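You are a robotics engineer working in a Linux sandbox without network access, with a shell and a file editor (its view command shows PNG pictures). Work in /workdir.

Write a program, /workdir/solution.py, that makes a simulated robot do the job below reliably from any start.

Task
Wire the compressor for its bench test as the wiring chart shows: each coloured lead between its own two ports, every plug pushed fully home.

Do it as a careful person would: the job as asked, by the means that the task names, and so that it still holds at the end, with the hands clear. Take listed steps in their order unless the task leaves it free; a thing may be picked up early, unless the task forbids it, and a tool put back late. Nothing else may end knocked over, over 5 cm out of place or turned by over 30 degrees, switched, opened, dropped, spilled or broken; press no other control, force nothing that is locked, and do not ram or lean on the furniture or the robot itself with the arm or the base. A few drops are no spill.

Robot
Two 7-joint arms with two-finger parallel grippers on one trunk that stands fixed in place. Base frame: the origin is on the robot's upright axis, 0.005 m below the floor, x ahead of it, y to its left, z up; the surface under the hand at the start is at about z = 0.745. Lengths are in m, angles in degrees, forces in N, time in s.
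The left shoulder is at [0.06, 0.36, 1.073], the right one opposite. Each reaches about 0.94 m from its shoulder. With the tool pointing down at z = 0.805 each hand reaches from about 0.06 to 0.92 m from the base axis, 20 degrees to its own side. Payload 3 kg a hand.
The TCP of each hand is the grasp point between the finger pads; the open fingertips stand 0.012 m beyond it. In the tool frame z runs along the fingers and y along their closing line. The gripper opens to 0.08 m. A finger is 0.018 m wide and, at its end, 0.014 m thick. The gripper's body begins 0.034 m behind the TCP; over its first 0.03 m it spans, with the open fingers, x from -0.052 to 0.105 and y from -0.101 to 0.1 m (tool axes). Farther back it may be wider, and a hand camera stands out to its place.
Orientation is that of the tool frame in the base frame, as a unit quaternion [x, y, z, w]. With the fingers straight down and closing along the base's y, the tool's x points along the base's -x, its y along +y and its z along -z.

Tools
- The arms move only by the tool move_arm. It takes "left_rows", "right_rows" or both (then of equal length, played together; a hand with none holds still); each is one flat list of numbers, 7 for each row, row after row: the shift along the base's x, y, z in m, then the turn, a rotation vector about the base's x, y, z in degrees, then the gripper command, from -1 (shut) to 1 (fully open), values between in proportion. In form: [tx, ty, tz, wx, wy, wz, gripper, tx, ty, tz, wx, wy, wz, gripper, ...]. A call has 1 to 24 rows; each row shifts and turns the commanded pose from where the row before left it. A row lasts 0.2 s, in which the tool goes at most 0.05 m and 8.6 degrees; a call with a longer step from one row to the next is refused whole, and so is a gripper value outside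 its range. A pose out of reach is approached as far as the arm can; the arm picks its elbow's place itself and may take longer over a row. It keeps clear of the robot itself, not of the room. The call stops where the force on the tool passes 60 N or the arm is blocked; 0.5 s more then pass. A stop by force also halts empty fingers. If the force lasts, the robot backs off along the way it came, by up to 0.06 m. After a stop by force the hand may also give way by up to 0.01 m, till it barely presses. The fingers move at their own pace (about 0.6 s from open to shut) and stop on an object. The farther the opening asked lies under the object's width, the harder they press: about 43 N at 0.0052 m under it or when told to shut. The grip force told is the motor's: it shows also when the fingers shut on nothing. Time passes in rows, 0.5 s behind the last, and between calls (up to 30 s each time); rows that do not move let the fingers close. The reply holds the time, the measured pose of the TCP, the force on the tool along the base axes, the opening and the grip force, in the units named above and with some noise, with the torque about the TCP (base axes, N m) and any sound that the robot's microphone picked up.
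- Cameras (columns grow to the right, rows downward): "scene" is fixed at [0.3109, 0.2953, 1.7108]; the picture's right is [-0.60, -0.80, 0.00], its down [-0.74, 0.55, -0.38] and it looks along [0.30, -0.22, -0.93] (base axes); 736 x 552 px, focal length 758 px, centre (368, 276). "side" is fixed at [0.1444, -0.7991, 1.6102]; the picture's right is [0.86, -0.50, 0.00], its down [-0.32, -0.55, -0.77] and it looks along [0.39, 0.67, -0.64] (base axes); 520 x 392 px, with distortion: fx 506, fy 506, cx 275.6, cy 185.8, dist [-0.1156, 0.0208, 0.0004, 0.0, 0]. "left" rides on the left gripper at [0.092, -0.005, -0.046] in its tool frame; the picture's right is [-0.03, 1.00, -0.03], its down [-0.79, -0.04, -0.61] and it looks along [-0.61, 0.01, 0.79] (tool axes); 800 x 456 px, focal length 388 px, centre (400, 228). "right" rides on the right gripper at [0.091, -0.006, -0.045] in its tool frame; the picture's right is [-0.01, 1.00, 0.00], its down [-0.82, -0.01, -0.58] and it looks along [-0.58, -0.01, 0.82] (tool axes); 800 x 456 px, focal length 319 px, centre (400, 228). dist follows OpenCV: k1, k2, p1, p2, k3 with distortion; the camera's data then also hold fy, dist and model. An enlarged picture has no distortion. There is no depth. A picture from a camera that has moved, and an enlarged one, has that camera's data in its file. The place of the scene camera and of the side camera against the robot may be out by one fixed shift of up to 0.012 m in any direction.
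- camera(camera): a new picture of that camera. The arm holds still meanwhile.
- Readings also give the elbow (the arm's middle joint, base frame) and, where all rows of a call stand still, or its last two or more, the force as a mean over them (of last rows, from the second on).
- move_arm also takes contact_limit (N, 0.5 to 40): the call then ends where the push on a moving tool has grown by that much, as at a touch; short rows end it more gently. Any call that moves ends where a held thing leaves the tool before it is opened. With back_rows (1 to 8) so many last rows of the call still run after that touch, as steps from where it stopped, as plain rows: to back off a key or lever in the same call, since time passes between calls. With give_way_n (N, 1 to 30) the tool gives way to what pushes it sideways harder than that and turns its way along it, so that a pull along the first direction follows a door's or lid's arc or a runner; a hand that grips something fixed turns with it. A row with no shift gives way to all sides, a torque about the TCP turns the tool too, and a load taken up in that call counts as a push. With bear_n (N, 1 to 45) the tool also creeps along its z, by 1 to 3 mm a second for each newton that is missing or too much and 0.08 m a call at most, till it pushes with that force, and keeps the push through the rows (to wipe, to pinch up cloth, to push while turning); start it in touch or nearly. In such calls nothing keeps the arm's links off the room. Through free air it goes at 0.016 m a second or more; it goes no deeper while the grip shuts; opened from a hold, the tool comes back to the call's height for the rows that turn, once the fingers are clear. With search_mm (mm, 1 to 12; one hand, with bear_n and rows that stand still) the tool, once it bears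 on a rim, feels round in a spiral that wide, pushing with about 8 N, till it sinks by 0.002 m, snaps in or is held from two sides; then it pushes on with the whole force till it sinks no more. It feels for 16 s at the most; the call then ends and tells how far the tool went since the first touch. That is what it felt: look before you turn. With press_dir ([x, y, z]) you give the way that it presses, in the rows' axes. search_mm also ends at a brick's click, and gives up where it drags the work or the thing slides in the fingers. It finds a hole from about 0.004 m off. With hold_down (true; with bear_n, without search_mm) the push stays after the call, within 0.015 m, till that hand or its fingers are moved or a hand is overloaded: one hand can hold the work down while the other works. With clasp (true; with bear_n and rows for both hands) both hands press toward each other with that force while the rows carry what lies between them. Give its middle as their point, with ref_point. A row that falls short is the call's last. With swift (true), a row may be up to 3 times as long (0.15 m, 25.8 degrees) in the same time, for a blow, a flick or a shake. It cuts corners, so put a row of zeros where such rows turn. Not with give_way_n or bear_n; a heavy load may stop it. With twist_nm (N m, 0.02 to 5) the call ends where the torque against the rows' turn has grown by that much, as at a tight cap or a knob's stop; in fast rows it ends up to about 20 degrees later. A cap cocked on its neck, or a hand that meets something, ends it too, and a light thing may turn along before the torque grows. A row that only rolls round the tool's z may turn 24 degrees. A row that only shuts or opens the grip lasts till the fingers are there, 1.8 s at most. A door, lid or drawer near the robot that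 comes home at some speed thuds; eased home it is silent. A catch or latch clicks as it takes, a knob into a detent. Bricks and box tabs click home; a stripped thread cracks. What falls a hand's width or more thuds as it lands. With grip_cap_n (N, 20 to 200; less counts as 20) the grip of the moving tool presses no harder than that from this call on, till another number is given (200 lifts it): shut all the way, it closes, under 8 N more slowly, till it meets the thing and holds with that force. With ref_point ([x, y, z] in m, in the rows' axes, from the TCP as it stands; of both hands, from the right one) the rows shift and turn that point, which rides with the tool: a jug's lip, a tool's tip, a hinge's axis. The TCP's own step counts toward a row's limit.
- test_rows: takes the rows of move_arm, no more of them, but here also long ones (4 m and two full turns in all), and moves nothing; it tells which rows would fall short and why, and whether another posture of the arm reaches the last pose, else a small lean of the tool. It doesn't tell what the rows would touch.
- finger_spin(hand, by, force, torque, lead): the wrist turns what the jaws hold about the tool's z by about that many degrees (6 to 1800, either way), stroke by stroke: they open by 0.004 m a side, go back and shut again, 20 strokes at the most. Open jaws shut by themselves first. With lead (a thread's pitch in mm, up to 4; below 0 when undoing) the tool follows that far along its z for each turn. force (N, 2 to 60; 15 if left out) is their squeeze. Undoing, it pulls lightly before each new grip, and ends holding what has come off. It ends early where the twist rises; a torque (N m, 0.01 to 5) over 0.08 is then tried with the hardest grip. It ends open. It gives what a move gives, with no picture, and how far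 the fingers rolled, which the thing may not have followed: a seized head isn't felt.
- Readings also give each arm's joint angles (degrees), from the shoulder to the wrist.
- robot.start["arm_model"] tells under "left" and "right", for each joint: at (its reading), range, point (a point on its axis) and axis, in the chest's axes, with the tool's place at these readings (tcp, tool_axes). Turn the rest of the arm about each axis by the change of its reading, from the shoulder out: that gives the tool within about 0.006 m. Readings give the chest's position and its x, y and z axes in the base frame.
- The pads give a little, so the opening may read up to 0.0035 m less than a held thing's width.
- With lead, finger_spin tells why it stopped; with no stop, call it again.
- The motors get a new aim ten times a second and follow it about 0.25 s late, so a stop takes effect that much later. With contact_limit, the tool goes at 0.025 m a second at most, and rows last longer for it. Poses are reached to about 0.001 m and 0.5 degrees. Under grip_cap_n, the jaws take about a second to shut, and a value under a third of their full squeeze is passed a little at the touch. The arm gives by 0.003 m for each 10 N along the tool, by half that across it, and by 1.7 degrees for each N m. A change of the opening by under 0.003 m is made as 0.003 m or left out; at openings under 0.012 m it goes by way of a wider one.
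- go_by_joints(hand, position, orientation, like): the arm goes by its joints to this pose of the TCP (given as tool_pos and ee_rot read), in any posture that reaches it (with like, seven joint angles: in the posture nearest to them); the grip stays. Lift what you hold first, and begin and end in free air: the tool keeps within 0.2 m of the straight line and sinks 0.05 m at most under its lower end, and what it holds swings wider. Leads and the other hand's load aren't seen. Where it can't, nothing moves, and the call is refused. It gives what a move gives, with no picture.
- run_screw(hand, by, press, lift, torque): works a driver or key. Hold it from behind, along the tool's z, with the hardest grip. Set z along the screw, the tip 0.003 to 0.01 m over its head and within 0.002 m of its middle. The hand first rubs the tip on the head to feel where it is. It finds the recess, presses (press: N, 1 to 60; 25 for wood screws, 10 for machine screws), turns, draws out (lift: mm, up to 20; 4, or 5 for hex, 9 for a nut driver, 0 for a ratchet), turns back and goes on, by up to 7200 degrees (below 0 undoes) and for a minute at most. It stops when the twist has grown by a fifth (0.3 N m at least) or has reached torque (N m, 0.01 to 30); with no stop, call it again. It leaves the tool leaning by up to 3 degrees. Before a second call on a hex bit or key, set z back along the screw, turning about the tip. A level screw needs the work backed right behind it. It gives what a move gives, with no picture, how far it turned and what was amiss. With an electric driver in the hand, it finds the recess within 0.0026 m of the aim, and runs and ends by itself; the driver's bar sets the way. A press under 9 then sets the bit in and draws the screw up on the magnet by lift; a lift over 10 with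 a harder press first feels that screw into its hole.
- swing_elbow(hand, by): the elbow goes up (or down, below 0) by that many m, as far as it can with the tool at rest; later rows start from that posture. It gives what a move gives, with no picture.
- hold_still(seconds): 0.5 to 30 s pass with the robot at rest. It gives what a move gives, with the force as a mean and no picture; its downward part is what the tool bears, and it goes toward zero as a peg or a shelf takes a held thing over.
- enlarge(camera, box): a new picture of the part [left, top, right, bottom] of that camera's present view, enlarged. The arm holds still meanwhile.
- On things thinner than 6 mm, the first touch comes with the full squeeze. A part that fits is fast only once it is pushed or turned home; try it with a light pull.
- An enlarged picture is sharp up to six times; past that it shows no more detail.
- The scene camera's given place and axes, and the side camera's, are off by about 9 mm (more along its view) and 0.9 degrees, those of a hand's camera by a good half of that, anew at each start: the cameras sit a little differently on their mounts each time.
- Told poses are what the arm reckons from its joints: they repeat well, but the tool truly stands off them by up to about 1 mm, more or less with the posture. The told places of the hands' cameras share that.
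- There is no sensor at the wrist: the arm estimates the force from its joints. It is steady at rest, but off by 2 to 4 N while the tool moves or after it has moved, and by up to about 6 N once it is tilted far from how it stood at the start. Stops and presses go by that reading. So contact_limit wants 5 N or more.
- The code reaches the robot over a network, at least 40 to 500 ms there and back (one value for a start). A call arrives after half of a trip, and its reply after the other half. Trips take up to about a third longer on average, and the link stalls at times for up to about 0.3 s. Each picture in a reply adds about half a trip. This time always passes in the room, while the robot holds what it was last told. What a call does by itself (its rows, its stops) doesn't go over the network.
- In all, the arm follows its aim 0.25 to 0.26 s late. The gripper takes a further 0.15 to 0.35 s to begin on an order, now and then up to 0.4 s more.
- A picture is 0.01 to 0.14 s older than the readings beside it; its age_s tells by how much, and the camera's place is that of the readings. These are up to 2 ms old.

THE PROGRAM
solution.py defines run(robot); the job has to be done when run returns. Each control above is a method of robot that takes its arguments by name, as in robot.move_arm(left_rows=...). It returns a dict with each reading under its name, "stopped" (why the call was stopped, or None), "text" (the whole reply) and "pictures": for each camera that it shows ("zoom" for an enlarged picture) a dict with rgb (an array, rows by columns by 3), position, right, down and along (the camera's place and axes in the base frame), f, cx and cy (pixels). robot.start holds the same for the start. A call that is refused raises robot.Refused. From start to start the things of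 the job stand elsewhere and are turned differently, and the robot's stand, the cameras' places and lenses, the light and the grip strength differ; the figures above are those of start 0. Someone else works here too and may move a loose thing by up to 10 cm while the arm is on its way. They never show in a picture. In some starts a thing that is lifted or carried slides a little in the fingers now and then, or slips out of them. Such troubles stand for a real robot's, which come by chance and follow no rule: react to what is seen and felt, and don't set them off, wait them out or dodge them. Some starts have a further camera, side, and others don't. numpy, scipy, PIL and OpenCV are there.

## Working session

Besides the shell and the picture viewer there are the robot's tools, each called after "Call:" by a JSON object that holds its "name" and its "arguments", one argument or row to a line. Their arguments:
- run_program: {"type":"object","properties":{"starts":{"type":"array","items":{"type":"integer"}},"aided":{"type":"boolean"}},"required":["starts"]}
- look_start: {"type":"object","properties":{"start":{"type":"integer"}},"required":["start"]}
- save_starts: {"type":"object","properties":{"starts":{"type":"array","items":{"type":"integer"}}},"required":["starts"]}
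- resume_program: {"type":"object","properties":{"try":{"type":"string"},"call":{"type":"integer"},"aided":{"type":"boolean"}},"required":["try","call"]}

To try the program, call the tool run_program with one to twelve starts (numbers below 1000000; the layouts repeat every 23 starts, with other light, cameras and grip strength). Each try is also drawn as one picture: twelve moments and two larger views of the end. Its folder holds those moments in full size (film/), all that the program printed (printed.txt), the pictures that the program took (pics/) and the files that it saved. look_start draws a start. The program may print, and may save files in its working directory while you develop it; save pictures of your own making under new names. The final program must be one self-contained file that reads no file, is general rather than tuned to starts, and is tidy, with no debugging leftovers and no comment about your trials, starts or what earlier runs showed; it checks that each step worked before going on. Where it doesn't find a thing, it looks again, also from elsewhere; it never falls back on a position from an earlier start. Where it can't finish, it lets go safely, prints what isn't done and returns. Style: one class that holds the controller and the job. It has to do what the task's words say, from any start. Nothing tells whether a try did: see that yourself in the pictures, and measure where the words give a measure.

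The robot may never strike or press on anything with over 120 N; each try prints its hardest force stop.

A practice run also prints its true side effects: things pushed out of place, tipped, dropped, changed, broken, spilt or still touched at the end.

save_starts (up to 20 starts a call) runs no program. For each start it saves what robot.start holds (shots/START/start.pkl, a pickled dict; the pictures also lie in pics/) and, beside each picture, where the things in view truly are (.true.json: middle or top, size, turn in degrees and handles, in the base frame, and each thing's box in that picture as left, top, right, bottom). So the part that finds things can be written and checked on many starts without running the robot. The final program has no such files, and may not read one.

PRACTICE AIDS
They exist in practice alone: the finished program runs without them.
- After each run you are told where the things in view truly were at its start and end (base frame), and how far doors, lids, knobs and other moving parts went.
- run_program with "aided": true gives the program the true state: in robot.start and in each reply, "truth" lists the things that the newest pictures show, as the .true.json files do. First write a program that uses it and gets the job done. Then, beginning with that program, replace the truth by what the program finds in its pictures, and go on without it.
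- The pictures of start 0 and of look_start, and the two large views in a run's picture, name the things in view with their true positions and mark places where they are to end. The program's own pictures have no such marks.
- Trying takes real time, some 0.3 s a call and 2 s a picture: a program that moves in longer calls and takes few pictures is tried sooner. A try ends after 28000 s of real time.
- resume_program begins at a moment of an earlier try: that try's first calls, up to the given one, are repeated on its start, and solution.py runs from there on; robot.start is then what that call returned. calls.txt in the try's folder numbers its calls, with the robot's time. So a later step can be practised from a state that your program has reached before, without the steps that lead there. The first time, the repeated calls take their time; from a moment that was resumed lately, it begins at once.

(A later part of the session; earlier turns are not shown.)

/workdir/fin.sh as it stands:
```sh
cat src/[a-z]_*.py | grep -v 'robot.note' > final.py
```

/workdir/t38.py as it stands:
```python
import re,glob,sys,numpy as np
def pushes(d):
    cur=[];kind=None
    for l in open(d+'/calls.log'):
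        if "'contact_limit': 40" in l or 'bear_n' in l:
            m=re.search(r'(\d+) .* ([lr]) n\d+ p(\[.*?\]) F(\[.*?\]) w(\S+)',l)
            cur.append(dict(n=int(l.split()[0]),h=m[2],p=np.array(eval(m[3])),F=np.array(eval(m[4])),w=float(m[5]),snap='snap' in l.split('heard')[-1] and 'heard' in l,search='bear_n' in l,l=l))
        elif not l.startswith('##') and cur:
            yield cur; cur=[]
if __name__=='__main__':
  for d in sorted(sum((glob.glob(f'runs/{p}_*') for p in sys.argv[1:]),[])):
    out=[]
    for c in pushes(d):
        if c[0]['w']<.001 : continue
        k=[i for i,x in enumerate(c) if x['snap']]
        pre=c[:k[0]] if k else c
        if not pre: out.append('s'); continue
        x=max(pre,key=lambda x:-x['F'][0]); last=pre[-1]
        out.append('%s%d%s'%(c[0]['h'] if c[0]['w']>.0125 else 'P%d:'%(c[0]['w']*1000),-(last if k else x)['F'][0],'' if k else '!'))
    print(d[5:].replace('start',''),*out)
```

Call:
{"name": "run_program", "arguments": {
  "starts": [31,94,75,70,12,110,96,100,124,125]
}}

```text
start 31: the program ran to its end; ended at 1706 s after 999 calls; force stops 0; side effects: none; picture: runs/025_start31/film.png
truly, at the start (base frame, m): brown test lead middle [0.741, 0.207, 0.739]; brown test plug middle [0.756, 0.398, 0.742], turned 173.0 degrees; brown test plug middle [0.721, 0.017, 0.742], turned -12.0 degrees; black test lead middle [0.699, 0.001, 0.738]; black test plug middle [0.724, 0.265, 0.742], turned 140.0 degrees; black test plug middle [0.678, -0.264, 0.742], turned -4.0 degrees; blue test lead middle [0.709, 0.127, 0.739]; blue test plug middle [0.651, 0.36, 0.742], turned -176.0 degrees; blue test plug middle [0.752, -0.108, 0.742], turned 1.0 degrees; red test lead middle [0.525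, 0.017, 0.738]; red test plug middle [0.477, 0.234, 0.742], turned 13.0 degrees; red test plug middle [0.572, -0.199, 0.742], turned -73.0 degrees; yellow test lead middle [0.592, 0.137, 0.739]; yellow test plug middle [0.607, 0.356, 0.742], turned -4.0 degrees; yellow test plug middle [0.581, -0.084, 0.742], turned 174.0 degrees; green test lead middle [0.57, -0.038, 0.738]
truly, at the end (base frame, m): brown test lead middle [0.653, 0.237, 0.755]; brown test plug middle [0.749, 0.322, 0.766], turned 91.0 degrees; brown test plug middle [0.753, 0.157, 0.766], turned 91.0 degrees; black test lead middle [0.633, -0.03, 0.746]; black test plug middle [0.754, 0.116, 0.766], turned 7.0 degrees; black test plug middle [0.76, -0.173, 0.766], turned -96.0 degrees; blue test lead middle [0.637, 0.154, 0.748]; blue test plug middle [0.75, 0.281, 0.766], turned -58.0 degrees; blue test plug middle [0.755, 0.032, 0.766], turned 163.0 degrees; red test lead middle [0.648, -0.111, 0.753]; red test plug middle [0.756, -0.009, 0.766], turned -54.0 degrees; red test plug middle [0.761, -0.214, 0.766], turned -89.0 degrees; yellow test lead middle [0.65, -0.153, 0.749]; yellow test plug middle [0.757, -0.05, 0.766], turned -75.0 degrees; yellow test plug middle [0.762, -0.255, 0.766], turned -89.0 degrees; green test lead middle [0.625, 0.053, 0.749]
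A step failed and will be tried anew: the blue plug did not find its port
All leads are wired as the chart shows.

start 94: the program ran to its end; ended at 1879 s after 865 calls; force stops 0; side effects: none; picture: runs/025_start94/film.png
truly, at the start (base frame, m): brown test lead middle [0.774, 0.25, 0.735]; brown test plug middle [0.823, 0.433, 0.739], turned -22.0 degrees; brown test plug middle [0.725, 0.068, 0.739], turned -20.0 degrees; black test lead middle [0.707, 0.119, 0.735]; black test plug middle [0.72, 0.383, 0.739], turned 2.0 degrees; black test plug middle [0.693, -0.145, 0.739], turned 10.0 degrees; blue test lead middle [0.654, 0.114, 0.735]; blue test plug middle [0.664, 0.353, 0.739], turned 4.0 degrees; blue test plug middle [0.644, -0.125, 0.739], turned 5.0 degrees; red test lead middle [0.571, 0.067, 0.736]; red test plug middle [0.548, 0.284, 0.739], turned -164.0 degrees; red test plug middle [0.601, -0.15, 0.739], turned 8.0 degrees; yellow test lead middle [0.618, 0.176, 0.735]; yellow test plug middle [0.624, 0.395, 0.739], turned -1.0 degrees; yellow test plug middle [0.611, -0.043, 0.739], turned -1.0 degrees; green test lead middle [0.551, 0.057, 0.735]
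truly, at the end (base frame, m): brown test lead middle [0.707, 0.253, 0.746]; brown test plug middle [0.806, 0.33, 0.76], turned 86.0 degrees; brown test plug middle [0.798, 0.167, 0.761], turned 87.0 degrees; black test lead middle [0.669, -0.009, 0.742]; black test plug middle [0.797, 0.13, 0.76], turned -5.0 degrees; black test plug middle [0.783, -0.163, 0.76], turned -103.0 degrees; blue test lead middle [0.686, 0.171, 0.745]; blue test plug middle [0.804, 0.293, 0.76], turned -84.0 degrees; blue test plug middle [0.794, 0.04, 0.76], turned -100.0 degrees; red test lead middle [0.678, -0.089, 0.748]; red test plug middle [0.792, 0.003, 0.761], turned -84.0 degrees; red test plug middle [0.781, -0.2, 0.76], turned -167.0 degrees; yellow test lead middle [0.677, -0.127, 0.745]; yellow test plug middle [0.79, -0.034, 0.76], turned 8.0 degrees; yellow test plug middle [0.779, -0.237, 0.76], turned -110.0 degrees; green test lead middle [0.668, 0.074, 0.745]
All leads are wired as the chart shows.

start 75: the program ran to its end; ended at 1758 s after 959 calls; force stops 0; side effects: none; picture: runs/025_start75/film.png
truly, at the start (base frame, m): brown test lead middle [0.737, 0.073, 0.753]; brown test plug middle [0.729, 0.262, 0.755], turned 0.0 degrees; brown test plug middle [0.731, -0.116, 0.755], turned 175.0 degrees; black test lead middle [0.747, 0.106, 0.751]; black test plug middle [0.805, 0.363, 0.755], turned -17.0 degrees; black test plug middle [0.68, -0.145, 0.755], turned 177.0 degrees; blue test lead middle [0.661, 0.076, 0.752]; blue test plug middle [0.681, 0.314, 0.755], turned 14.0 degrees; blue test plug middle [0.64, -0.163, 0.755], turned 2.0 degrees; red test lead middle [0.624, -0.081, 0.752]; red test plug middle [0.621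, 0.138, 0.755], turned 1.0 degrees; red test plug middle [0.628, -0.301, 0.755], turned -2.0 degrees; yellow test lead middle [0.603, 0.165, 0.753]; yellow test plug middle [0.613, 0.384, 0.756], turned 174.0 degrees; yellow test plug middle [0.633, -0.047, 0.756], turned 22.0 degrees; green test lead middle [0.577, -0.072, 0.753]
truly, at the end (base frame, m): brown test lead middle [0.686, 0.205, 0.764]; brown test plug middle [0.786, 0.281, 0.777], turned -92.0 degrees; brown test plug middle [0.779, 0.117, 0.777], turned -92.0 degrees; black test lead middle [0.65, -0.064, 0.759]; black test plug middle [0.778, 0.079, 0.777], turned 86.0 degrees; black test plug middle [0.766, -0.213, 0.777], turned 92.0 degrees; blue test lead middle [0.667, 0.124, 0.762]; blue test plug middle [0.784, 0.243, 0.777], turned -57.0 degrees; blue test plug middle [0.776, -0.009, 0.777], turned -93.0 degrees; red test lead middle [0.661, -0.143, 0.762]; red test plug middle [0.774, -0.047, 0.777], turned 83.0 degrees; red test plug middle [0.764, -0.25, 0.777], turned -133.0 degrees; yellow test lead middle [0.662, -0.175, 0.764]; yellow test plug middle [0.772, -0.084, 0.777], turned 4.0 degrees; yellow test plug middle [0.763, -0.288, 0.777], turned 88.0 degrees; green test lead middle [0.648, 0.015, 0.762]
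All leads are wired as the chart shows.

start 70: the program ran to its end; ended at 1748 s after 893 calls; force stops 0; side effects: none; picture: runs/025_start70/film.png
truly, at the start (base frame, m): brown test lead middle [0.71, 0.206, 0.737]; brown test plug middle [0.687, 0.394, 0.741], turned 0.0 degrees; brown test plug middle [0.733, 0.017, 0.741], turned 3.0 degrees; black test lead middle [0.686, 0.03, 0.737]; black test plug middle [0.671, 0.294, 0.741], turned 5.0 degrees; black test plug middle [0.706, -0.233, 0.741], turned 8.0 degrees; blue test lead middle [0.665, 0.101, 0.738]; blue test plug middle [0.608, 0.334, 0.741], turned 16.0 degrees; blue test plug middle [0.711, -0.133, 0.741], turned -78.0 degrees; red test lead middle [0.716, -0.058, 0.737]; red test plug middle [0.692, 0.161, 0.741], turned 7.0 degrees; red test plug middle [0.742, -0.276, 0.741], turned 95.0 degrees; yellow test lead middle [0.584, 0.196, 0.738]; yellow test plug middle [0.571, 0.415, 0.741], turned -178.0 degrees; yellow test plug middle [0.595, -0.024, 0.741], turned -15.0 degrees; green test lead middle [0.587, 0.059, 0.736]
truly, at the end (base frame, m): brown test lead middle [0.66, 0.295, 0.748]; brown test plug middle [0.75, 0.385, 0.763], turned -82.0 degrees; brown test plug middle [0.764, 0.221, 0.763], turned 138.0 degrees; black test lead middle [0.657, 0.028, 0.745]; black test plug middle [0.767, 0.182, 0.763], turned -37.0 degrees; black test plug middle [0.792, -0.108, 0.763], turned -90.0 degrees; blue test lead middle [0.651, 0.212, 0.747]; blue test plug middle [0.753, 0.346, 0.763], turned 60.0 degrees; blue test plug middle [0.775, 0.096, 0.763], turned -87.0 degrees; red test lead middle [0.678, -0.052, 0.747]; red test plug middle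 [0.778, 0.057, 0.763], turned 22.0 degrees; red test plug middle [0.795, -0.146, 0.763], turned 97.0 degrees; yellow test lead middle [0.682, -0.089, 0.749]; yellow test plug middle [0.782, 0.019, 0.763], turned -56.0 degrees; yellow test plug middle [0.799, -0.185, 0.763], turned -166.0 degrees; green test lead middle [0.645, 0.11, 0.746]
All leads are wired as the chart shows.

start 12: the program ran to its end; ended at 1605 s after 803 calls; force stops 0; side effects: none; picture: runs/025_start12/film.png
truly, at the start (base frame, m): brown test lead middle [0.759, 0.183, 0.739]; brown test plug middle [0.744, 0.373, 0.743], turned 2.0 degrees; brown test plug middle [0.774, -0.008, 0.743], turned 4.0 degrees; black test lead middle [0.709, 0.128, 0.739]; black test plug middle [0.68, 0.392, 0.743], turned 15.0 degrees; black test plug middle [0.738, -0.137, 0.743], turned 25.0 degrees; blue test lead middle [0.658, 0.035, 0.739]; blue test plug middle [0.634, 0.275, 0.743], turned 19.0 degrees; blue test plug middle [0.681, -0.205, 0.743], turned 30.0 degrees; red test lead middle [0.625, -0.051, 0.739]; red test plug middle [0.616, 0.17, 0.743], turned 5.0 degrees; red test plug middle [0.633, -0.272, 0.743], turned 7.0 degrees; yellow test lead middle [0.561, 0.169, 0.741]; yellow test plug middle [0.501, 0.378, 0.743], turned -168.0 degrees; yellow test plug middle [0.693, 0.006, 0.743], turned 60.0 degrees; green test lead middle [0.577, 0.166, 0.739]
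truly, at the end (base frame, m): brown test lead middle [0.682, 0.249, 0.751]; brown test plug middle [0.776, 0.336, 0.767], turned -86.0 degrees; brown test plug middle [0.783, 0.171, 0.766], turned -161.0 degrees; black test lead middle [0.668, -0.018, 0.747]; black test plug middle [0.785, 0.13, 0.766], turned 77.0 degrees; black test plug middle [0.799, -0.159, 0.766], turned -163.0 degrees; blue test lead middle [0.669, 0.164, 0.75]; blue test plug middle [0.778, 0.295, 0.766], turned 34.0 degrees; blue test plug middle [0.789, 0.046, 0.766], turned -104.0 degrees; red test lead middle [0.686, -0.1, 0.751]; red test plug middle [0.791, 0.006, 0.766], turned -26.0 degrees; red test plug middle [0.801, -0.199, 0.766], turned 100.0 degrees; yellow test lead middle [0.688, -0.138, 0.752]; yellow test plug middle [0.793, -0.035, 0.767], turned 75.0 degrees; yellow test plug middle [0.802, -0.239, 0.766], turned 154.0 degrees; green test lead middle [0.659, 0.065, 0.749]
All leads are wired as the chart shows.

start 110: the program ran to its end; ended at 1582 s after 768 calls; force stops 0; side effects: none; picture: runs/025_start110/film.png
truly, at the start (base frame, m): brown test lead middle [0.735, 0.067, 0.733]; brown test plug middle [0.748, 0.257, 0.737], turned -9.0 degrees; brown test plug middle [0.722, -0.123, 0.737], turned -6.0 degrees; black test lead middle [0.667, 0.122, 0.732]; black test plug middle [0.655, 0.387, 0.737], turned 6.0 degrees; black test plug middle [0.678, -0.144, 0.737], turned 22.0 degrees; blue test lead middle [0.651, 0.05, 0.733]; blue test plug middle [0.718, 0.28, 0.737], turned 132.0 degrees; blue test plug middle [0.618, -0.188, 0.737], turned 163.0 degrees; red test lead middle [0.557, -0.027, 0.733]; red test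 plug middle [0.584, 0.188, 0.737], turned -15.0 degrees; red test plug middle [0.569, -0.246, 0.737], turned 2.0 degrees; yellow test lead middle [0.584, 0.093, 0.734]; yellow test plug middle [0.613, 0.31, 0.737], turned 170.0 degrees; yellow test plug middle [0.492, -0.096, 0.737], turned -71.0 degrees; green test lead middle [0.525, 0.023, 0.732]
truly, at the end (base frame, m): brown test lead middle [0.683, 0.217, 0.745]; brown test plug middle [0.785, 0.293, 0.76], turned 86.0 degrees; brown test plug middle [0.775, 0.128, 0.76], turned 87.0 degrees; black test lead middle [0.64, -0.046, 0.74]; black test plug middle [0.772, 0.089, 0.76], turned -45.0 degrees; black test plug middle [0.753, -0.201, 0.76], turned -106.0 degrees; blue test lead middle [0.66, 0.138, 0.743]; blue test plug middle [0.783, 0.253, 0.76], turned 51.0 degrees; blue test plug middle [0.767, 0.004, 0.76], turned -95.0 degrees; red test lead middle [0.648, -0.129, 0.744]; red test plug middle [0.764, -0.036, 0.76], turned -25.0 degrees; red test plug middle [0.751, -0.241, 0.76], turned -97.0 degrees; yellow test lead middle [0.646, -0.167, 0.746]; yellow test plug middle [0.761, -0.076, 0.76], turned -79.0 degrees; yellow test plug middle [0.748, -0.28, 0.76], turned 97.0 degrees; green test lead middle [0.639, 0.036, 0.743]
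All leads are wired as the chart shows.

start 96: the program ran to its end; ended at 1818 s after 838 calls; force stops 0; side effects: none; picture: runs/025_start96/film.png
truly, at the start (base frame, m): brown test lead middle [0.736, 0.141, 0.745]; brown test plug middle [0.7, 0.326, 0.749], turned 4.0 degrees; brown test plug middle [0.771, -0.045, 0.749], turned 6.0 degrees; black test lead middle [0.701, 0.007, 0.747]; black test plug middle [0.654, 0.263, 0.749], turned -3.0 degrees; black test plug middle [0.753, -0.251, 0.749], turned 15.0 degrees; blue test lead middle [0.683, 0.11, 0.746]; blue test plug middle [0.661, 0.343, 0.749], turned 23.0 degrees; blue test plug middle [0.673, -0.128, 0.749], turned 2.0 degrees; red test lead middle [0.648, -0.011, 0.745]; red test plug middle [0.611, 0.205, 0.749], turned 14.0 degrees; red test plug middle [0.686, -0.227, 0.749], turned 180.0 degrees; yellow test lead middle [0.529, 0.12, 0.745]; yellow test plug middle [0.465, 0.329, 0.749], turned 18.0 degrees; yellow test plug middle [0.594, -0.09, 0.749], turned 19.0 degrees; green test lead middle [0.577, 0.155, 0.745]
truly, at the end (base frame, m): brown test lead middle [0.668, 0.268, 0.756]; brown test plug middle [0.758, 0.355, 0.771], turned -86.0 degrees; brown test plug middle [0.769, 0.192, 0.771], turned 153.0 degrees; black test lead middle [0.66, 0.003, 0.753]; black test plug middle [0.771, 0.155, 0.771], turned 16.0 degrees; black test plug middle [0.791, -0.137, 0.771], turned -97.0 degrees; blue test lead middle [0.658, 0.185, 0.754]; blue test plug middle [0.761, 0.318, 0.771], turned 88.0 degrees; blue test plug middle [0.779, 0.066, 0.771], turned 112.0 degrees; red test lead middle [0.679, -0.077, 0.756]; red test plug middle [0.782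, 0.029, 0.771], turned -16.0 degrees; red test plug middle [0.793, -0.174, 0.771], turned 100.0 degrees; yellow test lead middle [0.682, -0.112, 0.758]; yellow test plug middle [0.784, -0.008, 0.771], turned -32.0 degrees; yellow test plug middle [0.796, -0.211, 0.771], turned -86.0 degrees; green test lead middle [0.65, 0.086, 0.755]
All leads are wired as the chart shows.

start 100: the program ran to its end; ended at 1807 s after 1019 calls; force stops 0; side effects: none; picture: runs/025_start100/film.png
truly, at the start (base frame, m): brown test lead middle [0.743, 0.207, 0.739]; brown test plug middle [0.756, 0.398, 0.742], turned 174.0 degrees; brown test plug middle [0.72, 0.017, 0.742], turned -15.0 degrees; black test lead middle [0.699, 0.002, 0.738]; black test plug middle [0.723, 0.265, 0.742], turned 163.0 degrees; black test plug middle [0.678, -0.263, 0.742], turned -6.0 degrees; blue test lead middle [0.708, 0.127, 0.739]; blue test plug middle [0.652, 0.358, 0.742], turned 180.0 degrees; blue test plug middle [0.75, -0.105, 0.742], turned -4.0 degrees; red test lead middle [0.525, 0.017, 0.738]; red test plug middle [0.477, 0.234, 0.742], turned 13.0 degrees; red test plug middle [0.572, -0.199, 0.742], turned -74.0 degrees; yellow test lead middle [0.592, 0.137, 0.739]; yellow test plug middle [0.607, 0.357, 0.742], turned -3.0 degrees; yellow test plug middle [0.581, -0.083, 0.742], turned 174.0 degrees; green test lead middle [0.57, -0.038, 0.738]
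truly, at the end (base frame, m): brown test lead middle [0.653, 0.238, 0.753]; brown test plug middle [0.749, 0.322, 0.766], turned -76.0 degrees; brown test plug middle [0.753, 0.157, 0.766], turned -93.0 degrees; black test lead middle [0.633, -0.029, 0.746]; black test plug middle [0.754, 0.116, 0.766], turned 48.0 degrees; black test plug middle [0.76, -0.173, 0.766], turned -109.0 degrees; blue test lead middle [0.638, 0.151, 0.749]; blue test plug middle [0.75, 0.281, 0.766], turned -88.0 degrees; blue test plug middle [0.755, 0.032, 0.766], turned -91.0 degrees; red test lead middle [0.648, -0.111, 0.753]; red test plug middle [0.756, -0.009, 0.766], turned 74.0 degrees; red test plug middle [0.761, -0.214, 0.766], turned -77.0 degrees; yellow test lead middle [0.65, -0.153, 0.749]; yellow test plug middle [0.757, -0.05, 0.766], turned 47.0 degrees; yellow test plug middle [0.762, -0.255, 0.766], turned -92.0 degrees; green test lead middle [0.625, 0.054, 0.749]
All leads are wired as the chart shows.

start 124: the program ran to its end; ended at 1669 s after 902 calls; force stops 0; side effects: none; picture: runs/025_start124/film.png
truly, at the start (base frame, m): brown test lead middle [0.721, 0.275, 0.738]; brown test plug middle [0.704, 0.463, 0.742], turned -9.0 degrees; brown test plug middle [0.741, 0.087, 0.742], turned -7.0 degrees; black test lead middle [0.682, 0.069, 0.741]; black test plug middle [0.667, 0.334, 0.742], turned 0.0 degrees; black test plug middle [0.67, -0.194, 0.742], turned 169.0 degrees; blue test lead middle [0.699, 0.118, 0.739]; blue test plug middle [0.744, 0.354, 0.742], turned -16.0 degrees; blue test plug middle [0.649, -0.117, 0.742], turned 173.0 degrees; red test lead middle [0.595, 0.026, 0.738]; red test plug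 middle [0.598, 0.247, 0.742], turned -180.0 degrees; red test plug middle [0.592, -0.196, 0.742], turned 16.0 degrees; yellow test lead middle [0.536, 0.132, 0.739]; yellow test plug middle [0.48, 0.346, 0.742], turned -169.0 degrees; yellow test plug middle [0.583, -0.084, 0.743], turned -12.0 degrees; green test lead middle [0.596, 0.199, 0.739]
truly, at the end (base frame, m): brown test lead middle [0.655, 0.27, 0.75]; brown test plug middle [0.749, 0.356, 0.766], turned 30.0 degrees; brown test plug middle [0.757, 0.19, 0.766], turned -89.0 degrees; black test lead middle [0.643, 0.001, 0.747]; black test plug middle [0.759, 0.15, 0.766], turned -73.0 degrees; black test plug middle [0.774, -0.139, 0.766], turned -106.0 degrees; blue test lead middle [0.642, 0.184, 0.749]; blue test plug middle [0.751, 0.315, 0.766], turned 92.0 degrees; blue test plug middle [0.763, 0.066, 0.766], turned 94.0 degrees; red test lead middle [0.66, -0.08, 0.75]; red test plug middle [0.765, 0.025, 0.766], turned 90.0 degrees; red test plug middle [0.776, -0.18, 0.766], turned -92.0 degrees; yellow test lead middle [0.662, -0.121, 0.75]; yellow test plug middle [0.767, -0.016, 0.766], turned -25.0 degrees; yellow test plug middle [0.778, -0.221, 0.766], turned -91.0 degrees; green test lead middle [0.632, 0.083, 0.747]
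A step failed and will be tried anew: the brown lead is not in the fingers
All leads are wired as the chart shows.

start 125: the program ran to its end; ended at 1705 s after 1023 calls; force stops 0; side effects: none; picture: runs/025_start125/film.png
truly, at the start (base frame, m): brown test lead middle [0.722, 0.155, 0.741]; brown test plug middle [0.728, 0.347, 0.745], turned -3.0 degrees; brown test plug middle [0.716, -0.037, 0.745], turned -2.0 degrees; black test lead middle [0.745, 0.0, 0.741]; black test plug middle [0.759, 0.267, 0.745], turned 11.0 degrees; black test plug middle [0.731, -0.266, 0.745], turned 22.0 degrees; blue test lead middle [0.659, 0.139, 0.741]; blue test plug middle [0.663, 0.381, 0.745], turned 15.0 degrees; blue test plug middle [0.655, -0.102, 0.745], turned 14.0 degrees; red test lead middle [0.6, -0.017, 0.741]; red test plug middle [0.614, 0.203, 0.745], turned 179.0 degrees; red test plug middle [0.587, -0.239, 0.745], turned -5.0 degrees; yellow test lead middle [0.597, 0.11, 0.743]; yellow test plug middle [0.607, 0.331, 0.745], turned -4.0 degrees; yellow test plug middle [0.576, -0.111, 0.745], turned 175.0 degrees; green test lead middle [0.576, -0.006, 0.741]
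truly, at the end (base frame, m): brown test lead middle [0.689, 0.226, 0.753]; brown test plug middle [0.789, 0.305, 0.769], turned 88.0 degrees; brown test plug middle [0.783, 0.139, 0.769], turned 88.0 degrees; black test lead middle [0.653, -0.04, 0.749]; black test plug middle [0.782, 0.098, 0.769], turned 14.0 degrees; black test plug middle [0.772, -0.19, 0.769], turned -172.0 degrees; blue test lead middle [0.667, 0.143, 0.752]; blue test plug middle [0.788, 0.264, 0.769], turned 79.0 degrees; blue test plug middle [0.778, 0.015, 0.769], turned 156.0 degrees; red test lead middle [0.663, -0.127, 0.754]; red test plug middle [0.777, -0.026, 0.769], turned 152.0 degrees; red test plug middle [0.77, -0.231, 0.769], turned -170.0 degrees; yellow test lead middle [0.663, -0.161, 0.753]; yellow test plug middle [0.776, -0.067, 0.769], turned 48.0 degrees; yellow test plug middle [0.769, -0.272, 0.769], turned -94.0 degrees; green test lead middle [0.649, 0.043, 0.751]
All leads are wired as the chart shows.
```

```bash
cd /workdir && grep '## END' runs/025_*/calls.log | head -40; python3 t38.py 025 2>&1 | tail -80
```

```text
runs/025_start100/calls.log:## END home 12 steps 35 fails 0 origin [0.7595 0.3221 0.7345] 1.3 port z 0.0315
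runs/025_start110/calls.log:## END home 12 steps 24 fails 0 origin [0.7948 0.2926 0.7296] -3.6 port z 0.03
runs/025_start12/calls.log:## END home 12 steps 24 fails 0 origin [0.786  0.3359 0.7359] 2.7 port z 0.0306
runs/025_start124/calls.log:## END home 12 steps 30 fails 1 origin [0.7572 0.3563 0.735 ] 3.1 port z 0.0314
runs/025_start125/calls.log:## END home 12 steps 35 fails 0 origin [0.7985 0.3046 0.7378] -1.8 port z 0.0314
runs/025_start31/calls.log:## END home 12 steps 32 fails 1 origin [0.7593 0.3214 0.7347] 1.2 port z 0.0313
runs/025_start70/calls.log:## END home 12 steps 28 fails 0 origin [0.7594 0.385  0.7335] 4.9 port z 0.0294
runs/025_start75/calls.log:## END home 12 steps 31 fails 0 origin [0.795  0.2802 0.7489] -2.3 port z 0.0288
runs/025_start94/calls.log:## END home 12 steps 26 fails 0 origin [0.8152 0.3296 0.7322] -2.7 port z 0.0284
runs/025_start96/calls.log:## END home 12 steps 27 fails 0 origin [0.7672 0.3564 0.7425] 3.8 port z 0.0282
025_100 l5 r6 r5 l3 l4 l6 l3 s l7 r3 l8 r3
025_110 s P12:4 P12:4 P12:7 P12:2 P12:3 s P12:7 P12:14 P12:13 P12:7 s
025_12 P12:21 P12:31 P12:21 P12:24 P12:33 P12:22 P12:36 P12:27 P12:38 P12:35 P12:33 P12:38
025_124 P12:6 P12:4 P12:7 P12:2 P12:5 P12:1 P12:7 P12:4 P12:5 P12:4 P12:22 P12:5
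025_125 l10 r10 l14 l12 r10 l10 r12 l16 r10 l12 r17 l8
025_31 l30 r22 r23 l8! l32 l24 l27 l29 r18 l19 r31 l26 r22
025_70 P11:24 P11:36 P11:18 P11:25 P11:29 P11:24 P11:23 P11:28 P11:35 P11:27 P11:22 P11:40
025_75 P12:27 P12:24 P12:40 P11:25 P12:24 P12:30 P12:23 P12:36 P12:28 P12:29 P12:29 P12:31
025_94 P11:36 P11:33 P11:33 P11:30 P11:34 P11:32 P11:24 P11:39 P11:30 P11:41 P11:26 P11:40
025_96 s P11:9 P11:11 P11:4 P11:6 P11:10 P11:8 P11:6 P11:3 P11:7 P11:5 P11:6
```

```bash
cd /workdir && sh fin.sh && wc final.py && awk 'length>120' final.py | wc -l && python3 -m py_compile final.py && cat src/o_act.py
```

```text
 1316  8492 71150 final.py
0

    # Handling the leads

    def close_up(self, hand, place, height):
        """A map of what lies around a place at some height, from a hand that is close by."""
        view, drop = self.look(hand), (height - MAP_HEIGHT) * UP
        view = varied(view, position=view.position - drop, fingers=view.fingers - drop)
        top = table_map(view, place - 0.09, place + 0.09, self.ports)
        crop(top, *self.area)
        return top

    def go_down(self, grasp, pose, slack):
        """Lowers the open fingers gently to a pose; they may meet something up to slack above it."""
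        above = raised(pose, pose[2] + 0.035)
        self.opening[grasp.hand] = grasp.opening
        self.move({grasp.hand: raised(above, self.pose(grasp.hand)[2])}, rest=3)
        self.move({grasp.hand: above})
        self.check_pose(grasp.hand, above)
        self.move({grasp.hand: pose}, step=0.004, contact_limit=8)
        if self.pose(grasp.hand)[2] > pose[2] + slack:
            raise Hindered(f"something is in the way of the fingers at the {grasp.colour} lead")

    def pick(self, grasp, slack, goal):
        """Looks at a grasp from close by, corrects it and makes it, ready to go on to a goal."""
        hand, pose = grasp.hand, grasp_pose(grasp)
        self.summon(hand, raised(pose, HOVER), [pose, raised(pose, CARRY_HEIGHT), raised(goal, CARRY_HEIGHT), goal])
        find, height = (plugs_near, PLUG_RADIUS) if grasp.on_plug else (cord_near, MAP_HEIGHT)
        top = self.close_up(hand, grasp.place, height)
        found = [(place, nearest_turn(heading, grasp.heading))
                 for place, heading in find(top, grasp) + find(dyed(top, grasp.colour), grasp)
                 if norm(place - grasp.place) < 0.014 and abs(nearest_turn(heading - grasp.heading)) < 20]
        if not found:
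            raise Hindered(f"the {grasp.colour} lead is no longer where it was")
        grasp.place, grasp.heading = found[0]
        self.go_down(grasp, grasp_pose(grasp), slack)
        self.grip(hand, 0)
        self.check_hold(grasp)

    def holds(self, grasp):
        least, greatest = (0.009, 0.0155) if grasp.on_plug else (0.0008, 0.006)
        return self.opening[grasp.hand] == 0 and least < self.reading[grasp.hand + "_gripper_width"] < greatest

    def check_hold(self, grasp):
        if not self.holds(grasp):
            raise Hindered(f"the {grasp.colour} lead is not in the fingers")

    def carry(self, grasp, goal):
        """Moves what is held, never pulling hard on its cord."""
        caught = self.move({grasp.hand: goal}, contact_limit=12)
        self.check_hold(grasp)
        if caught:
            raise Hindered(f"the {grasp.colour} lead is caught")

    def let_go(self, hand, opening):
        """Opens the fingers as far as there is room, lifts them clear and opens them fully."""
        self.grip(hand, opening)
        pose = self.pose(hand)
        pose[0], pose[2] = min(pose[0], -0.035), max(pose[2], HOVER)
        if self.move({hand: pose}, contact_limit=10):
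            raise Hindered("the fingers are caught")
        self.grip(hand, FULL_OPENING)

    def transfer(self, grasp, pose):
        """Takes a lead and puts it down at another pose."""
        self.pick(grasp, 0.0045 if grasp.on_plug else 0.002, pose)
        self.carry(grasp, raised(grasp_pose(grasp), CARRY_HEIGHT))
        self.carry(grasp, raised(pose, 0.05))
        self.move({grasp.hand: raised(pose, pose[2] + 0.001)}, step=0.004, contact_limit=8)
        self.let_go(grasp.hand, 0.038)

    def shift(self, grasp, end, pose):
        self.shifts[end.colour] += 1
        self.transfer(grasp, pose)
        if not grasp.behind:
            self.rests[end.port].append(pose[:2])

    def untwist(self, grasp, pose):
        self.untwists += 1
        self.transfer(grasp, pose)

    def rake(self, grasp):
        """Goes down with shut fingers right before the boxes and pushes the cord that lies there outward."""
        pose = grasp_pose(grasp)
        goal = np.array([-0.15, *pose[1:]])
        self.shifts[grasp.colour] += 1
        self.summon(grasp.hand, raised(pose, TRAVEL_HEIGHT), [pose, goal])
        self.go_down(grasp, pose, 0.005)
        self.move({grasp.hand: goal}, contact_limit=15)
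        self.nudge(grasp.hand, (0.004, 0, 0.004))
        self.move({grasp.hand: raised(self.pose(grasp.hand), TRAVEL_HEIGHT)}, step=0.02)

    def plug_in(self, grasp, end):
        """Takes a plug, brings it to its port and pushes it home."""
        hand, home = grasp.hand, self.port_pose(end.port, grasp)
        self.pick(grasp, 0.002, home)
        home[2] = self.ports[end.port, 2] + self.pose(hand)[2] - self.reading[hand + "_gripper_width"] / 2
        home[1:3] += self.drifts[hand]
        far, nearer, near = (home - [PIN_LENGTH + gap, 0, 0, 0, 0, 0] for gap in (0.013, 0.008, 0.003))
        for goal in (raised(grasp_pose(grasp), CARRY_HEIGHT), raised(far, CARRY_HEIGHT), far):
            self.carry(grasp, goal)
        self.check_pose(hand, far)
        self.snapped = False
        self.doubtful.add(end.port)
        self.latched.discard(end.port)
        for goal in (nearer, near):
            self.move({hand: goal}, step=0.003, rest=1)
        unloaded = self.force(hand)
        self.robot.note('near', ((self.pose(hand) - near)[:3] * 1000).round(1), unloaded)
        self.move({hand: np.array([home[0] - 0.006, *self.pose(hand)[1:]])}, step=0.002, contact_limit=8)
        touch = self.pose(hand)
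        self.robot.note('touch', ((touch - home)[:3] * 1000).round(1), self.force(hand))
        if touch[0] < home[0] - ON_THE_FACE:
            in_hole = self.move({hand: touch}, rest=3, bear_n=12, search_mm=6, press_dir=self.frame()[:, 0].tolist())
            self.robot.note('searched', ((self.pose(hand) - home)[:3] * 1000).round(1), self.force(hand))
            if not in_hole and self.pose(hand)[0] < min(touch[0] + 0.002, home[0] - ON_THE_FACE):
                raise Hindered(f"the {grasp.colour} plug did not find its port")
        self.push(hand, home, unloaded)
        self.robot.note('pushed', end.port, hand, grasp.turn, self.snapped, ((self.pose(hand) - home)[:3] * 1000).round(1), self.force(hand))
        if self.snapped:
            self.latched.add(end.port)
            self.drifts[hand] = self.drifts[hand] + 0.4 * np.clip((self.pose(hand) - home)[1:3], -0.0015, 0.0015)
        elif self.pose(hand)[0] < home[0] - 0.007:
            raise Hindered(f"the {grasp.colour} plug did not go in")
        self.let_go(hand, PORT_OPENING)

    def push(self, hand, home, unloaded):
        """Pushes a plug on in small steps till it has snapped in and bears firmly on its box; then eases off.

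        Lest the pin jam, the hand is kept straight and gives way to the sides, and a tight plug is wiggled.
        """
        for step in range(32):
            force = self.force(hand) - unloaded
            if self.snapped and -force[0] > FIRM_PUSH or self.pose(hand)[0] > home[0] + 0.005:
                break
            ahead = min(0.002, 0.00015 * (HARDEST_PUSH - norm(self.force(hand))))
            aside = 0.0002 * force[1:] + 0.003 * level(90 * step)[:2] * (-force[0] > TIGHT_PUSH)
            if self.nudge(hand, (ahead, *aside), home[3:]):
                break
        self.nudge(hand, 0.00015 * (self.force(hand) - unloaded))

    def seat_gap(self, port):
        """How far the plug in a port stands out, seen from close by; None if no view shows a plug there."""
        seat = self.ports[port, :2] - (GRIP_BACK, 0)
        hand = "left" if port < len(self.ports) / 2 else "right"
        gaps = []
        for x, y in ((-0.105, 0), (-0.115, 0.05), (-0.085, -0.05)):
            self.summon(hand, np.array([x, seat[1] + y, TRAVEL_HEIGHT, 0, 34, 0]))
            top = self.close_up(hand, seat, self.ports[port, 2])
            # Against the box's shadow the sheen on a dark barrel looks like metal.
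            shaded = np.all(np.abs(top.places - self.ports[port, :2]) < (0.018, 0.007), axis=2)
            top.labels[shaded & (top.labels == LABEL["metal"])] = LABEL[self.colours[port]]
            for plug in find_plugs(top, self.colours[port]):
                if np.all(np.abs(seat - plug.place) < (0.014, 0.005)) and abs(nearest_turn(plug.heading)) < 20:
                    front = spread(plug.place, plug.heading, GRIP_BACK, 0)
                    gaps.append(barrel_gap(top.view, np.array([self.ports[port, 0], front[1], MAP_HEIGHT])))
                    self.robot.note('seat', port, (np.array([gaps[-1], seat[1] - front[1]]) * 1000).round(1), plug.heading, round(plug.score, 2))
            if min(gaps, default=np.inf) <= HOME_GAP:
                break
        return min(gaps, default=None)

    def press_home(self, port, gap):
        """Shuts the fingers behind the barrel of a plug that stands out and pushes it in."""
        self.grasp = grasp = self.port_grasps(port, place=self.ports[port, :2], opening=PORT_OPENING)[0]
        pose, home = (self.port_pose(port, grasp) - [back, 0, 0, 0, 0, 0] for back in (0.029 + gap, 0.024))
        self.summon(grasp.hand, raised(pose, TRAVEL_HEIGHT), [pose])
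        self.go_down(grasp, pose, 0.003)
        self.grip(grasp.hand, 0.002)
        self.snapped = False
        self.push(grasp.hand, home, self.force(grasp.hand))
        if self.snapped:
            self.latched.add(port)
        self.let_go(grasp.hand, PORT_OPENING)

    def is_home(self, port):
        return port in self.latched and self.gaps.get(port, np.inf) <= HOME_GAP

    def check_seat(self, port):
        """Looks whether a port has its plug, and presses that home if it stands out or has not snapped in."""
        gap = self.seat_gap(port)
        self.doubtful.discard(port)
        self.gaps.pop(port, None)
        for presses_left in (2, 1, 0):
            if gap is not None:
                self.gaps[port] = gap
                if presses_left and not self.is_home(port):
                    self.press_home(port, gap)
                    gap = self.seat_gap(port)

    def recover(self, grasp):
        """After a step has failed: puts back what the hand still holds and lifts the hand clear."""
        self.failures.append(grasp)
        hand, start = grasp.hand, grasp_pose(grasp)
        pose = self.pose(hand)
        if self.holds(grasp) and norm(pose[:3] - start[:3]) > 0.01:
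            if self.doubtful:
                pose[0] = -GRIP_BACK - PIN_LENGTH - 0.013
                self.move({hand: pose}, contact_limit=40)
                pose[2] = CARRY_HEIGHT
            for goal in (pose, raised(start, pose[2]), start):
                if self.move({hand: goal}, contact_limit=10):
                    self.move({hand: raised(self.pose(hand), start[2])}, step=0.004, contact_limit=8)
                    break
        self.let_go(hand, max(grasp.opening, PORT_OPENING))

    # The job

    def advance(self):
        """Does the next step; returns False if none is left."""
        if self.grasp:
            self.recover(self.grasp)
            return True
        if self.doubtful:
            self.check_seat(min(self.doubtful))
            return True
        for place in SURVEY_PLACES if len(self.gaps) < len(self.ports) else ():
            step = self.next_step(self.survey(place))
            if step:
                action, self.grasp, *details = step
                self.inspected = False
                action(self.grasp, *details)
                return True
        if not self.inspected:
            self.doubtful, self.inspected = set(self.gaps), True
        return bool(self.doubtful)

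    def wire(self):
        """Gets to know the bench, then works step by step till every plug has been seen home."""
        self.find_ports()
        self.colours = self.read_chart()
        self.calibrate()
        self.feel_table()
        for _ in range(MOST_STEPS):
            try:
                if not self.advance():
                    return
                self.grasp = None
            except (Hindered, self.robot.Refused) as trouble:
                print(f"A step failed and will be tried anew: {trouble}")
                self.robot.note('TROUBLE', trouble)

    def withdraw(self):
        """Lets go of what is still held and takes both hands clear."""
        if self.grasp:
            self.recover(self.grasp)
        for hand in HANDS if self.ports is not None else ():
            self.travel(hand, self.mirrored(hand, PARKING))

    def do_job(self):
        """Wires the compressor, withdraws and tells what is not done."""
        for part in (self.wire, self.withdraw):
            try:
                part()
            except (Hindered, self.robot.Refused) as trouble:
                print(f"Stopped: {trouble}")
        missing = [str(port + 1) for port in range(sum(BOXES)) if not self.is_home(port)]
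        if missing:
            print(f"Not done: no plug is home in ports {', '.join(missing)}, counted from the left.")
        else:
            print("All leads are wired as the chart shows.")


def run(robot):
    Wiring(robot).do_job()
```

```bash
cd /workdir && grep -n 'TROUBLE' runs/025_start31/calls.log; n=$(grep -n 'TROUBLE' runs/025_start31/calls.log | head -1 | cut -d: -f1); sed -n "$((n-16)),$((n+8))p" runs/025_start31/calls.log | cut -c1-420; echo; grep -n '## \(near\|touch\|searched\|pushed\)' runs/025_start31/calls.log | cut -c1-150
```

```text
682:## TROUBLE the blue plug did not find its port
587 None camera {'camera': 'left'}  
588 1003.3 move_arm   l n4 p[0.5602, 0.3852, 0.8096] F[0.2, -0.7, 0.9] w0.0264 q[31, 24, -30, 137, -22, 21, -72] el0.29 
589 1004.0 move_arm   l n1 p[0.56, 0.3867, 0.7852] F[0.6, -2.5, 2.1] w0.0264 q[29, 28, -28, 135, -21, 19, -72] el0.29 
590 1006.4 move_arm {'contact_limit': 8}  l n9 p[0.5601, 0.3856, 0.7503] F[2.0, -1.9, 1.1] w0.0264 q[28, 33, -26, 134, -20, 15, -71] el0.28 
591 1007.7 move_arm   l n2 p[0.56, 0.3856, 0.7503] F[1.8, -1.9, 1.3] w0.0129 q[28, 33, -26, 134, -20, 15, -71] el0.28 
## refit [-0.1 -1.7] 0.0 miss [-0.2 -0.2 -0.1] w 0.0129
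592 1010.9 move_arm {'contact_limit': 12}  l n2 p[0.5599, 0.3855, 0.8144] F[0.3, -1.8, 0.5] w0.0129 q[29, 23, -29, 136, -23, 23, -72] el0.30 
593 1018.9 move_arm {'contact_limit': 12}  l n12 p[0.7133, 0.28, 0.8153] F[0.5, -0.9, 1.2] w0.0129 q[-3, 36, 7, 114, -31, 10, -146] el0.36 
594 1021.1 move_arm {'contact_limit': 12}  l n1 p[0.7123, 0.2794, 0.7729] F[1.0, -0.7, 1.3] w0.0129 q[0, 42, 3, 112, -34, 6, -142] el0.35 
595 1022.2 move_arm   l n3 p[0.7171, 0.2799, 0.7742] F[0.5, 0.0, 0.9] w0.0129 q[0, 42, 4, 111, -31, 8, -146] el0.35 
596 1023.4 move_arm   l n3 p[0.7222, 0.2789, 0.7738] F[0.2, 0.1, 0.7] w0.0129 q[0, 43, 4, 110, -31, 7, -145] el0.35 
## near [-0.2 -0.8  0. ] [0.2021 0.0956 0.7   ]
597 1025.2 move_arm {'contact_limit': 8}  l n7 p[0.7288, 0.28, 0.7741] F[-0.9, 0.0, 1.2] w0.0129 q[0, 43, 4, 108, -31, 8, -146] el0.36 {'stopped': "stopped in row 6 (left hand): the force on the tool changed by as much as was asked; the commanded pose now lies on the row's line, as far along as the tool got", 'stopped in row 6 (left hand)': "the force on the tool changed by as much as was asked; the commanded pose no
## touch [-12.5   0.2   0.3] [-0.8998  0.0196  1.2   ]
598 1042.3 move_arm {'bear_n': 12, 'search_mm': 6}  l n4 p[0.7305, 0.2799, 0.7751] F[-8.2, 12.2, -5.2] w0.0129 q[-4, 44, 8, 108, -31, 10, -146] el0.37 {'the left tool went since the first touch': [0.0014, -0.0002, 0.0009]}
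## searched [-10.8   0.    1.3] [-7.9329 12.3753 -5.2   ]
## TROUBLE the blue plug did not find its port
599 1043.6 move_arm {'contact_limit': 40}  l n1 p[0.7156, 0.2715, 0.78] F[1.5, -1.4, 1.6] w0.0129 q[-2, 41, 7, 111, -32, 7, -144] el0.36 
600 1045.6 move_arm {'contact_limit': 10}  l n1 p[0.7117, 0.2798, 0.8145] F[0.9, -1.7, -1.1] w0.0129 q[-6, 36, 10, 114, -31, 11, -146] el0.37 
601 1053.5 move_arm {'contact_limit': 10}  l n12 p[0.5606, 0.3852, 0.8144] F[2.2, -1.9, 0.5] w0.0129 q[27, 22, -27, 136, -25, 23, -70] el0.30 
602 1056.6 move_arm {'contact_limit': 10}  l n2 p[0.5609, 0.3856, 0.7505] F[0.3, -1.8, 0.5] w0.0129 q[25, 33, -24, 133, -24, 15, -68] el0.29 
603 1058.0 move_arm   l n2 p[0.5602, 0.3862, 0.7506] F[0.7, -1.6, 0.3] w0.0261 q[25, 33, -24, 134, -24, 15, -68] el0.29 
604 1060.9 move_arm {'contact_limit': 10}  l n2 p[0.5603, 0.3864, 0.8101] F[0.6, -1.1, -0.5] w0.0261 q[26, 23, -26, 136, -26, 22, -69] el0.31 
605 1062.6 move_arm   l n2 p[0.5602, 0.3864, 0.81] F[0.6, -1.1, -0.5] w0.0801 q[26, 23, -26, 136, -26, 22, -69] el0.31 
606 1063.8 move_arm   l n3 p[0.561, 0.3667, 0.8746] F[1.8, -1.4, 0.1] w0.0801 q[28, 13, -26, 137, -26, 32, -69] el0.32 

519:## near [-1.1 -0.4 -0.5] [ 0.4825 -0.8107  0.9   ]
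521:## touch [-10.8  -0.6  -0.1] [ 4.2577 -1.993  -0.7   ]
523:## searched [-5.7  1.2  1. ] [-0.9302 -1.3801  0.3   ]
532:## pushed 4 left 0 True [-0.3 -0.   0.1] [-10.9887  -3.9621  -2.7   ]
562:## near [-0.4  0.1  0.4] [-0.4912  0.4108  0.2   ]
564:## touch [-9.5  0.2 -1. ] [-0.7759  1.1171 -0.9   ]
575:## pushed 9 right -180 True [ 1.6  0.3 -1.4] [-10.1976   0.2217  -1.6   ]
631:## near [-0.1 -0.1  0.6] [-2.2995  0.05   -0.4   ]
633:## touch [-8.4  0.1  0.5] [1.467  3.0688 1.4   ]
644:## pushed 5 right 0 True [0.6 0.2 0.8] [-13.8576   2.1016  -2.    ]
677:## near [-0.2 -0.8  0. ] [0.2021 0.0956 0.7   ]
679:## touch [-12.5   0.2   0.3] [-0.8998  0.0196  1.2   ]
681:## searched [-10.8   0.    1.3] [-7.9329 12.3753 -5.2   ]
720:## near [-0.2 -0.1 -0.4] [-0.3847  0.7085 -0.1   ]
722:## touch [-12.1  -0.    0. ] [-1.4127 -0.5694  0.5   ]
724:## searched [-10.1   1.7   2.1] [-1.4149 -0.6694  0.    ]
735:## pushed 1 left 0 True [0.1 0.6 0.3] [-13.4946   0.3934  -2.    ]
790:## near [ 0.3  0.2 -0.2] [-1.2214 -0.9737 -1.1   ]
792:## touch [-12.1  -0.4  -0.2] [-0.1152 -0.6977 -1.    ]
794:## searched [-6.6 -0.5  0.3] [-2.1191 -0.8542 -0.2   ]
802:## pushed 3 left 180 True [-1.4 -0.  -0.2] [-9.6673 -2.9906 -3.4   ]
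833:## near [0.4 0.5 0.5] [ 0.2912 -0.4064  1.7   ]
835:## touch [-13.2   0.4  -0.2] [ 0.2978 -0.1065  0.9   ]
837:## searched [-9.6  1.   1.7] [ 0.0978 -0.1021 -0.3   ]
847:## pushed 0 left 0 True [-1.7  0.5 -0.1] [-14.2119  -0.3912  -0.2   ]
877:## near [0.3 0.7 0.5] [ 0.5716 -1.3127  0.3   ]
879:## touch [-9.6 -0.7 -0.5] [ 0.6542 -2.1147 -0.5   ]
891:## pushed 7 left 0 True [ 1.3 -0.5 -0.2] [-11.1278  -5.7595  -2.8   ]
924:## near [ 0.2 -0.1  0. ] [-2.5885  0.5564 -1.3   ]
926:## touch [-8.2 -0.1 -0.3] [-8.298   0.1804 -0.2   ]
937:## pushed 11 right -180 True [ 2.8  0.  -0.4] [-13.4729   1.3931  -2.7   ]
968:## near [ 0.6  0.5 -0.3] [-0.7259 -1.1845  0.    ]
970:## touch [-13.6   0.    0.4] [-0.3108 -0.4934 -0.9   ]
972:## searched [-7.3  0.1  0.9] [ 2.7754 -1.1606 -1.    ]
982:## pushed 2 left 0 True [0.7 0.2 0.5] [-13.0404  -1.717   -1.3   ]
1012:## near [ 0.1 -0.   0. ] [-0.5977  0.113  -1.7   ]
1014:## touch [-10.4   0.2  -0.8] [-1.5779  1.0345 -0.8   ]
1028:## pushed 8 right 0 True [ 1.1  0.  -0.3] [-17.0895   5.2726  -5.    ]
1058:## near [ 0.1 -0.   0. ] [-0.526  -1.1889 -0.4   ]
1060:## touch [-9.9 -0.3 -0.2] [ 1.5757 -1.1345  0.8   ]
1072:## pushed 6 left 0 True [ 1.3 -0.3  0. ] [-12.1862  -3.8361  -1.9   ]
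1105:## near [ 0.1  0.2 -0.4] [-2.595   0.2565 -0.4   ]
1107:## touch [-8.1  0.  -0.2] [-8.0872  0.6759 -0.5   ]
1117:## pushed 10 right 0 True [ 0.8 -0.2 -0.2] [-18.3218  -0.802   -1.4   ]
```

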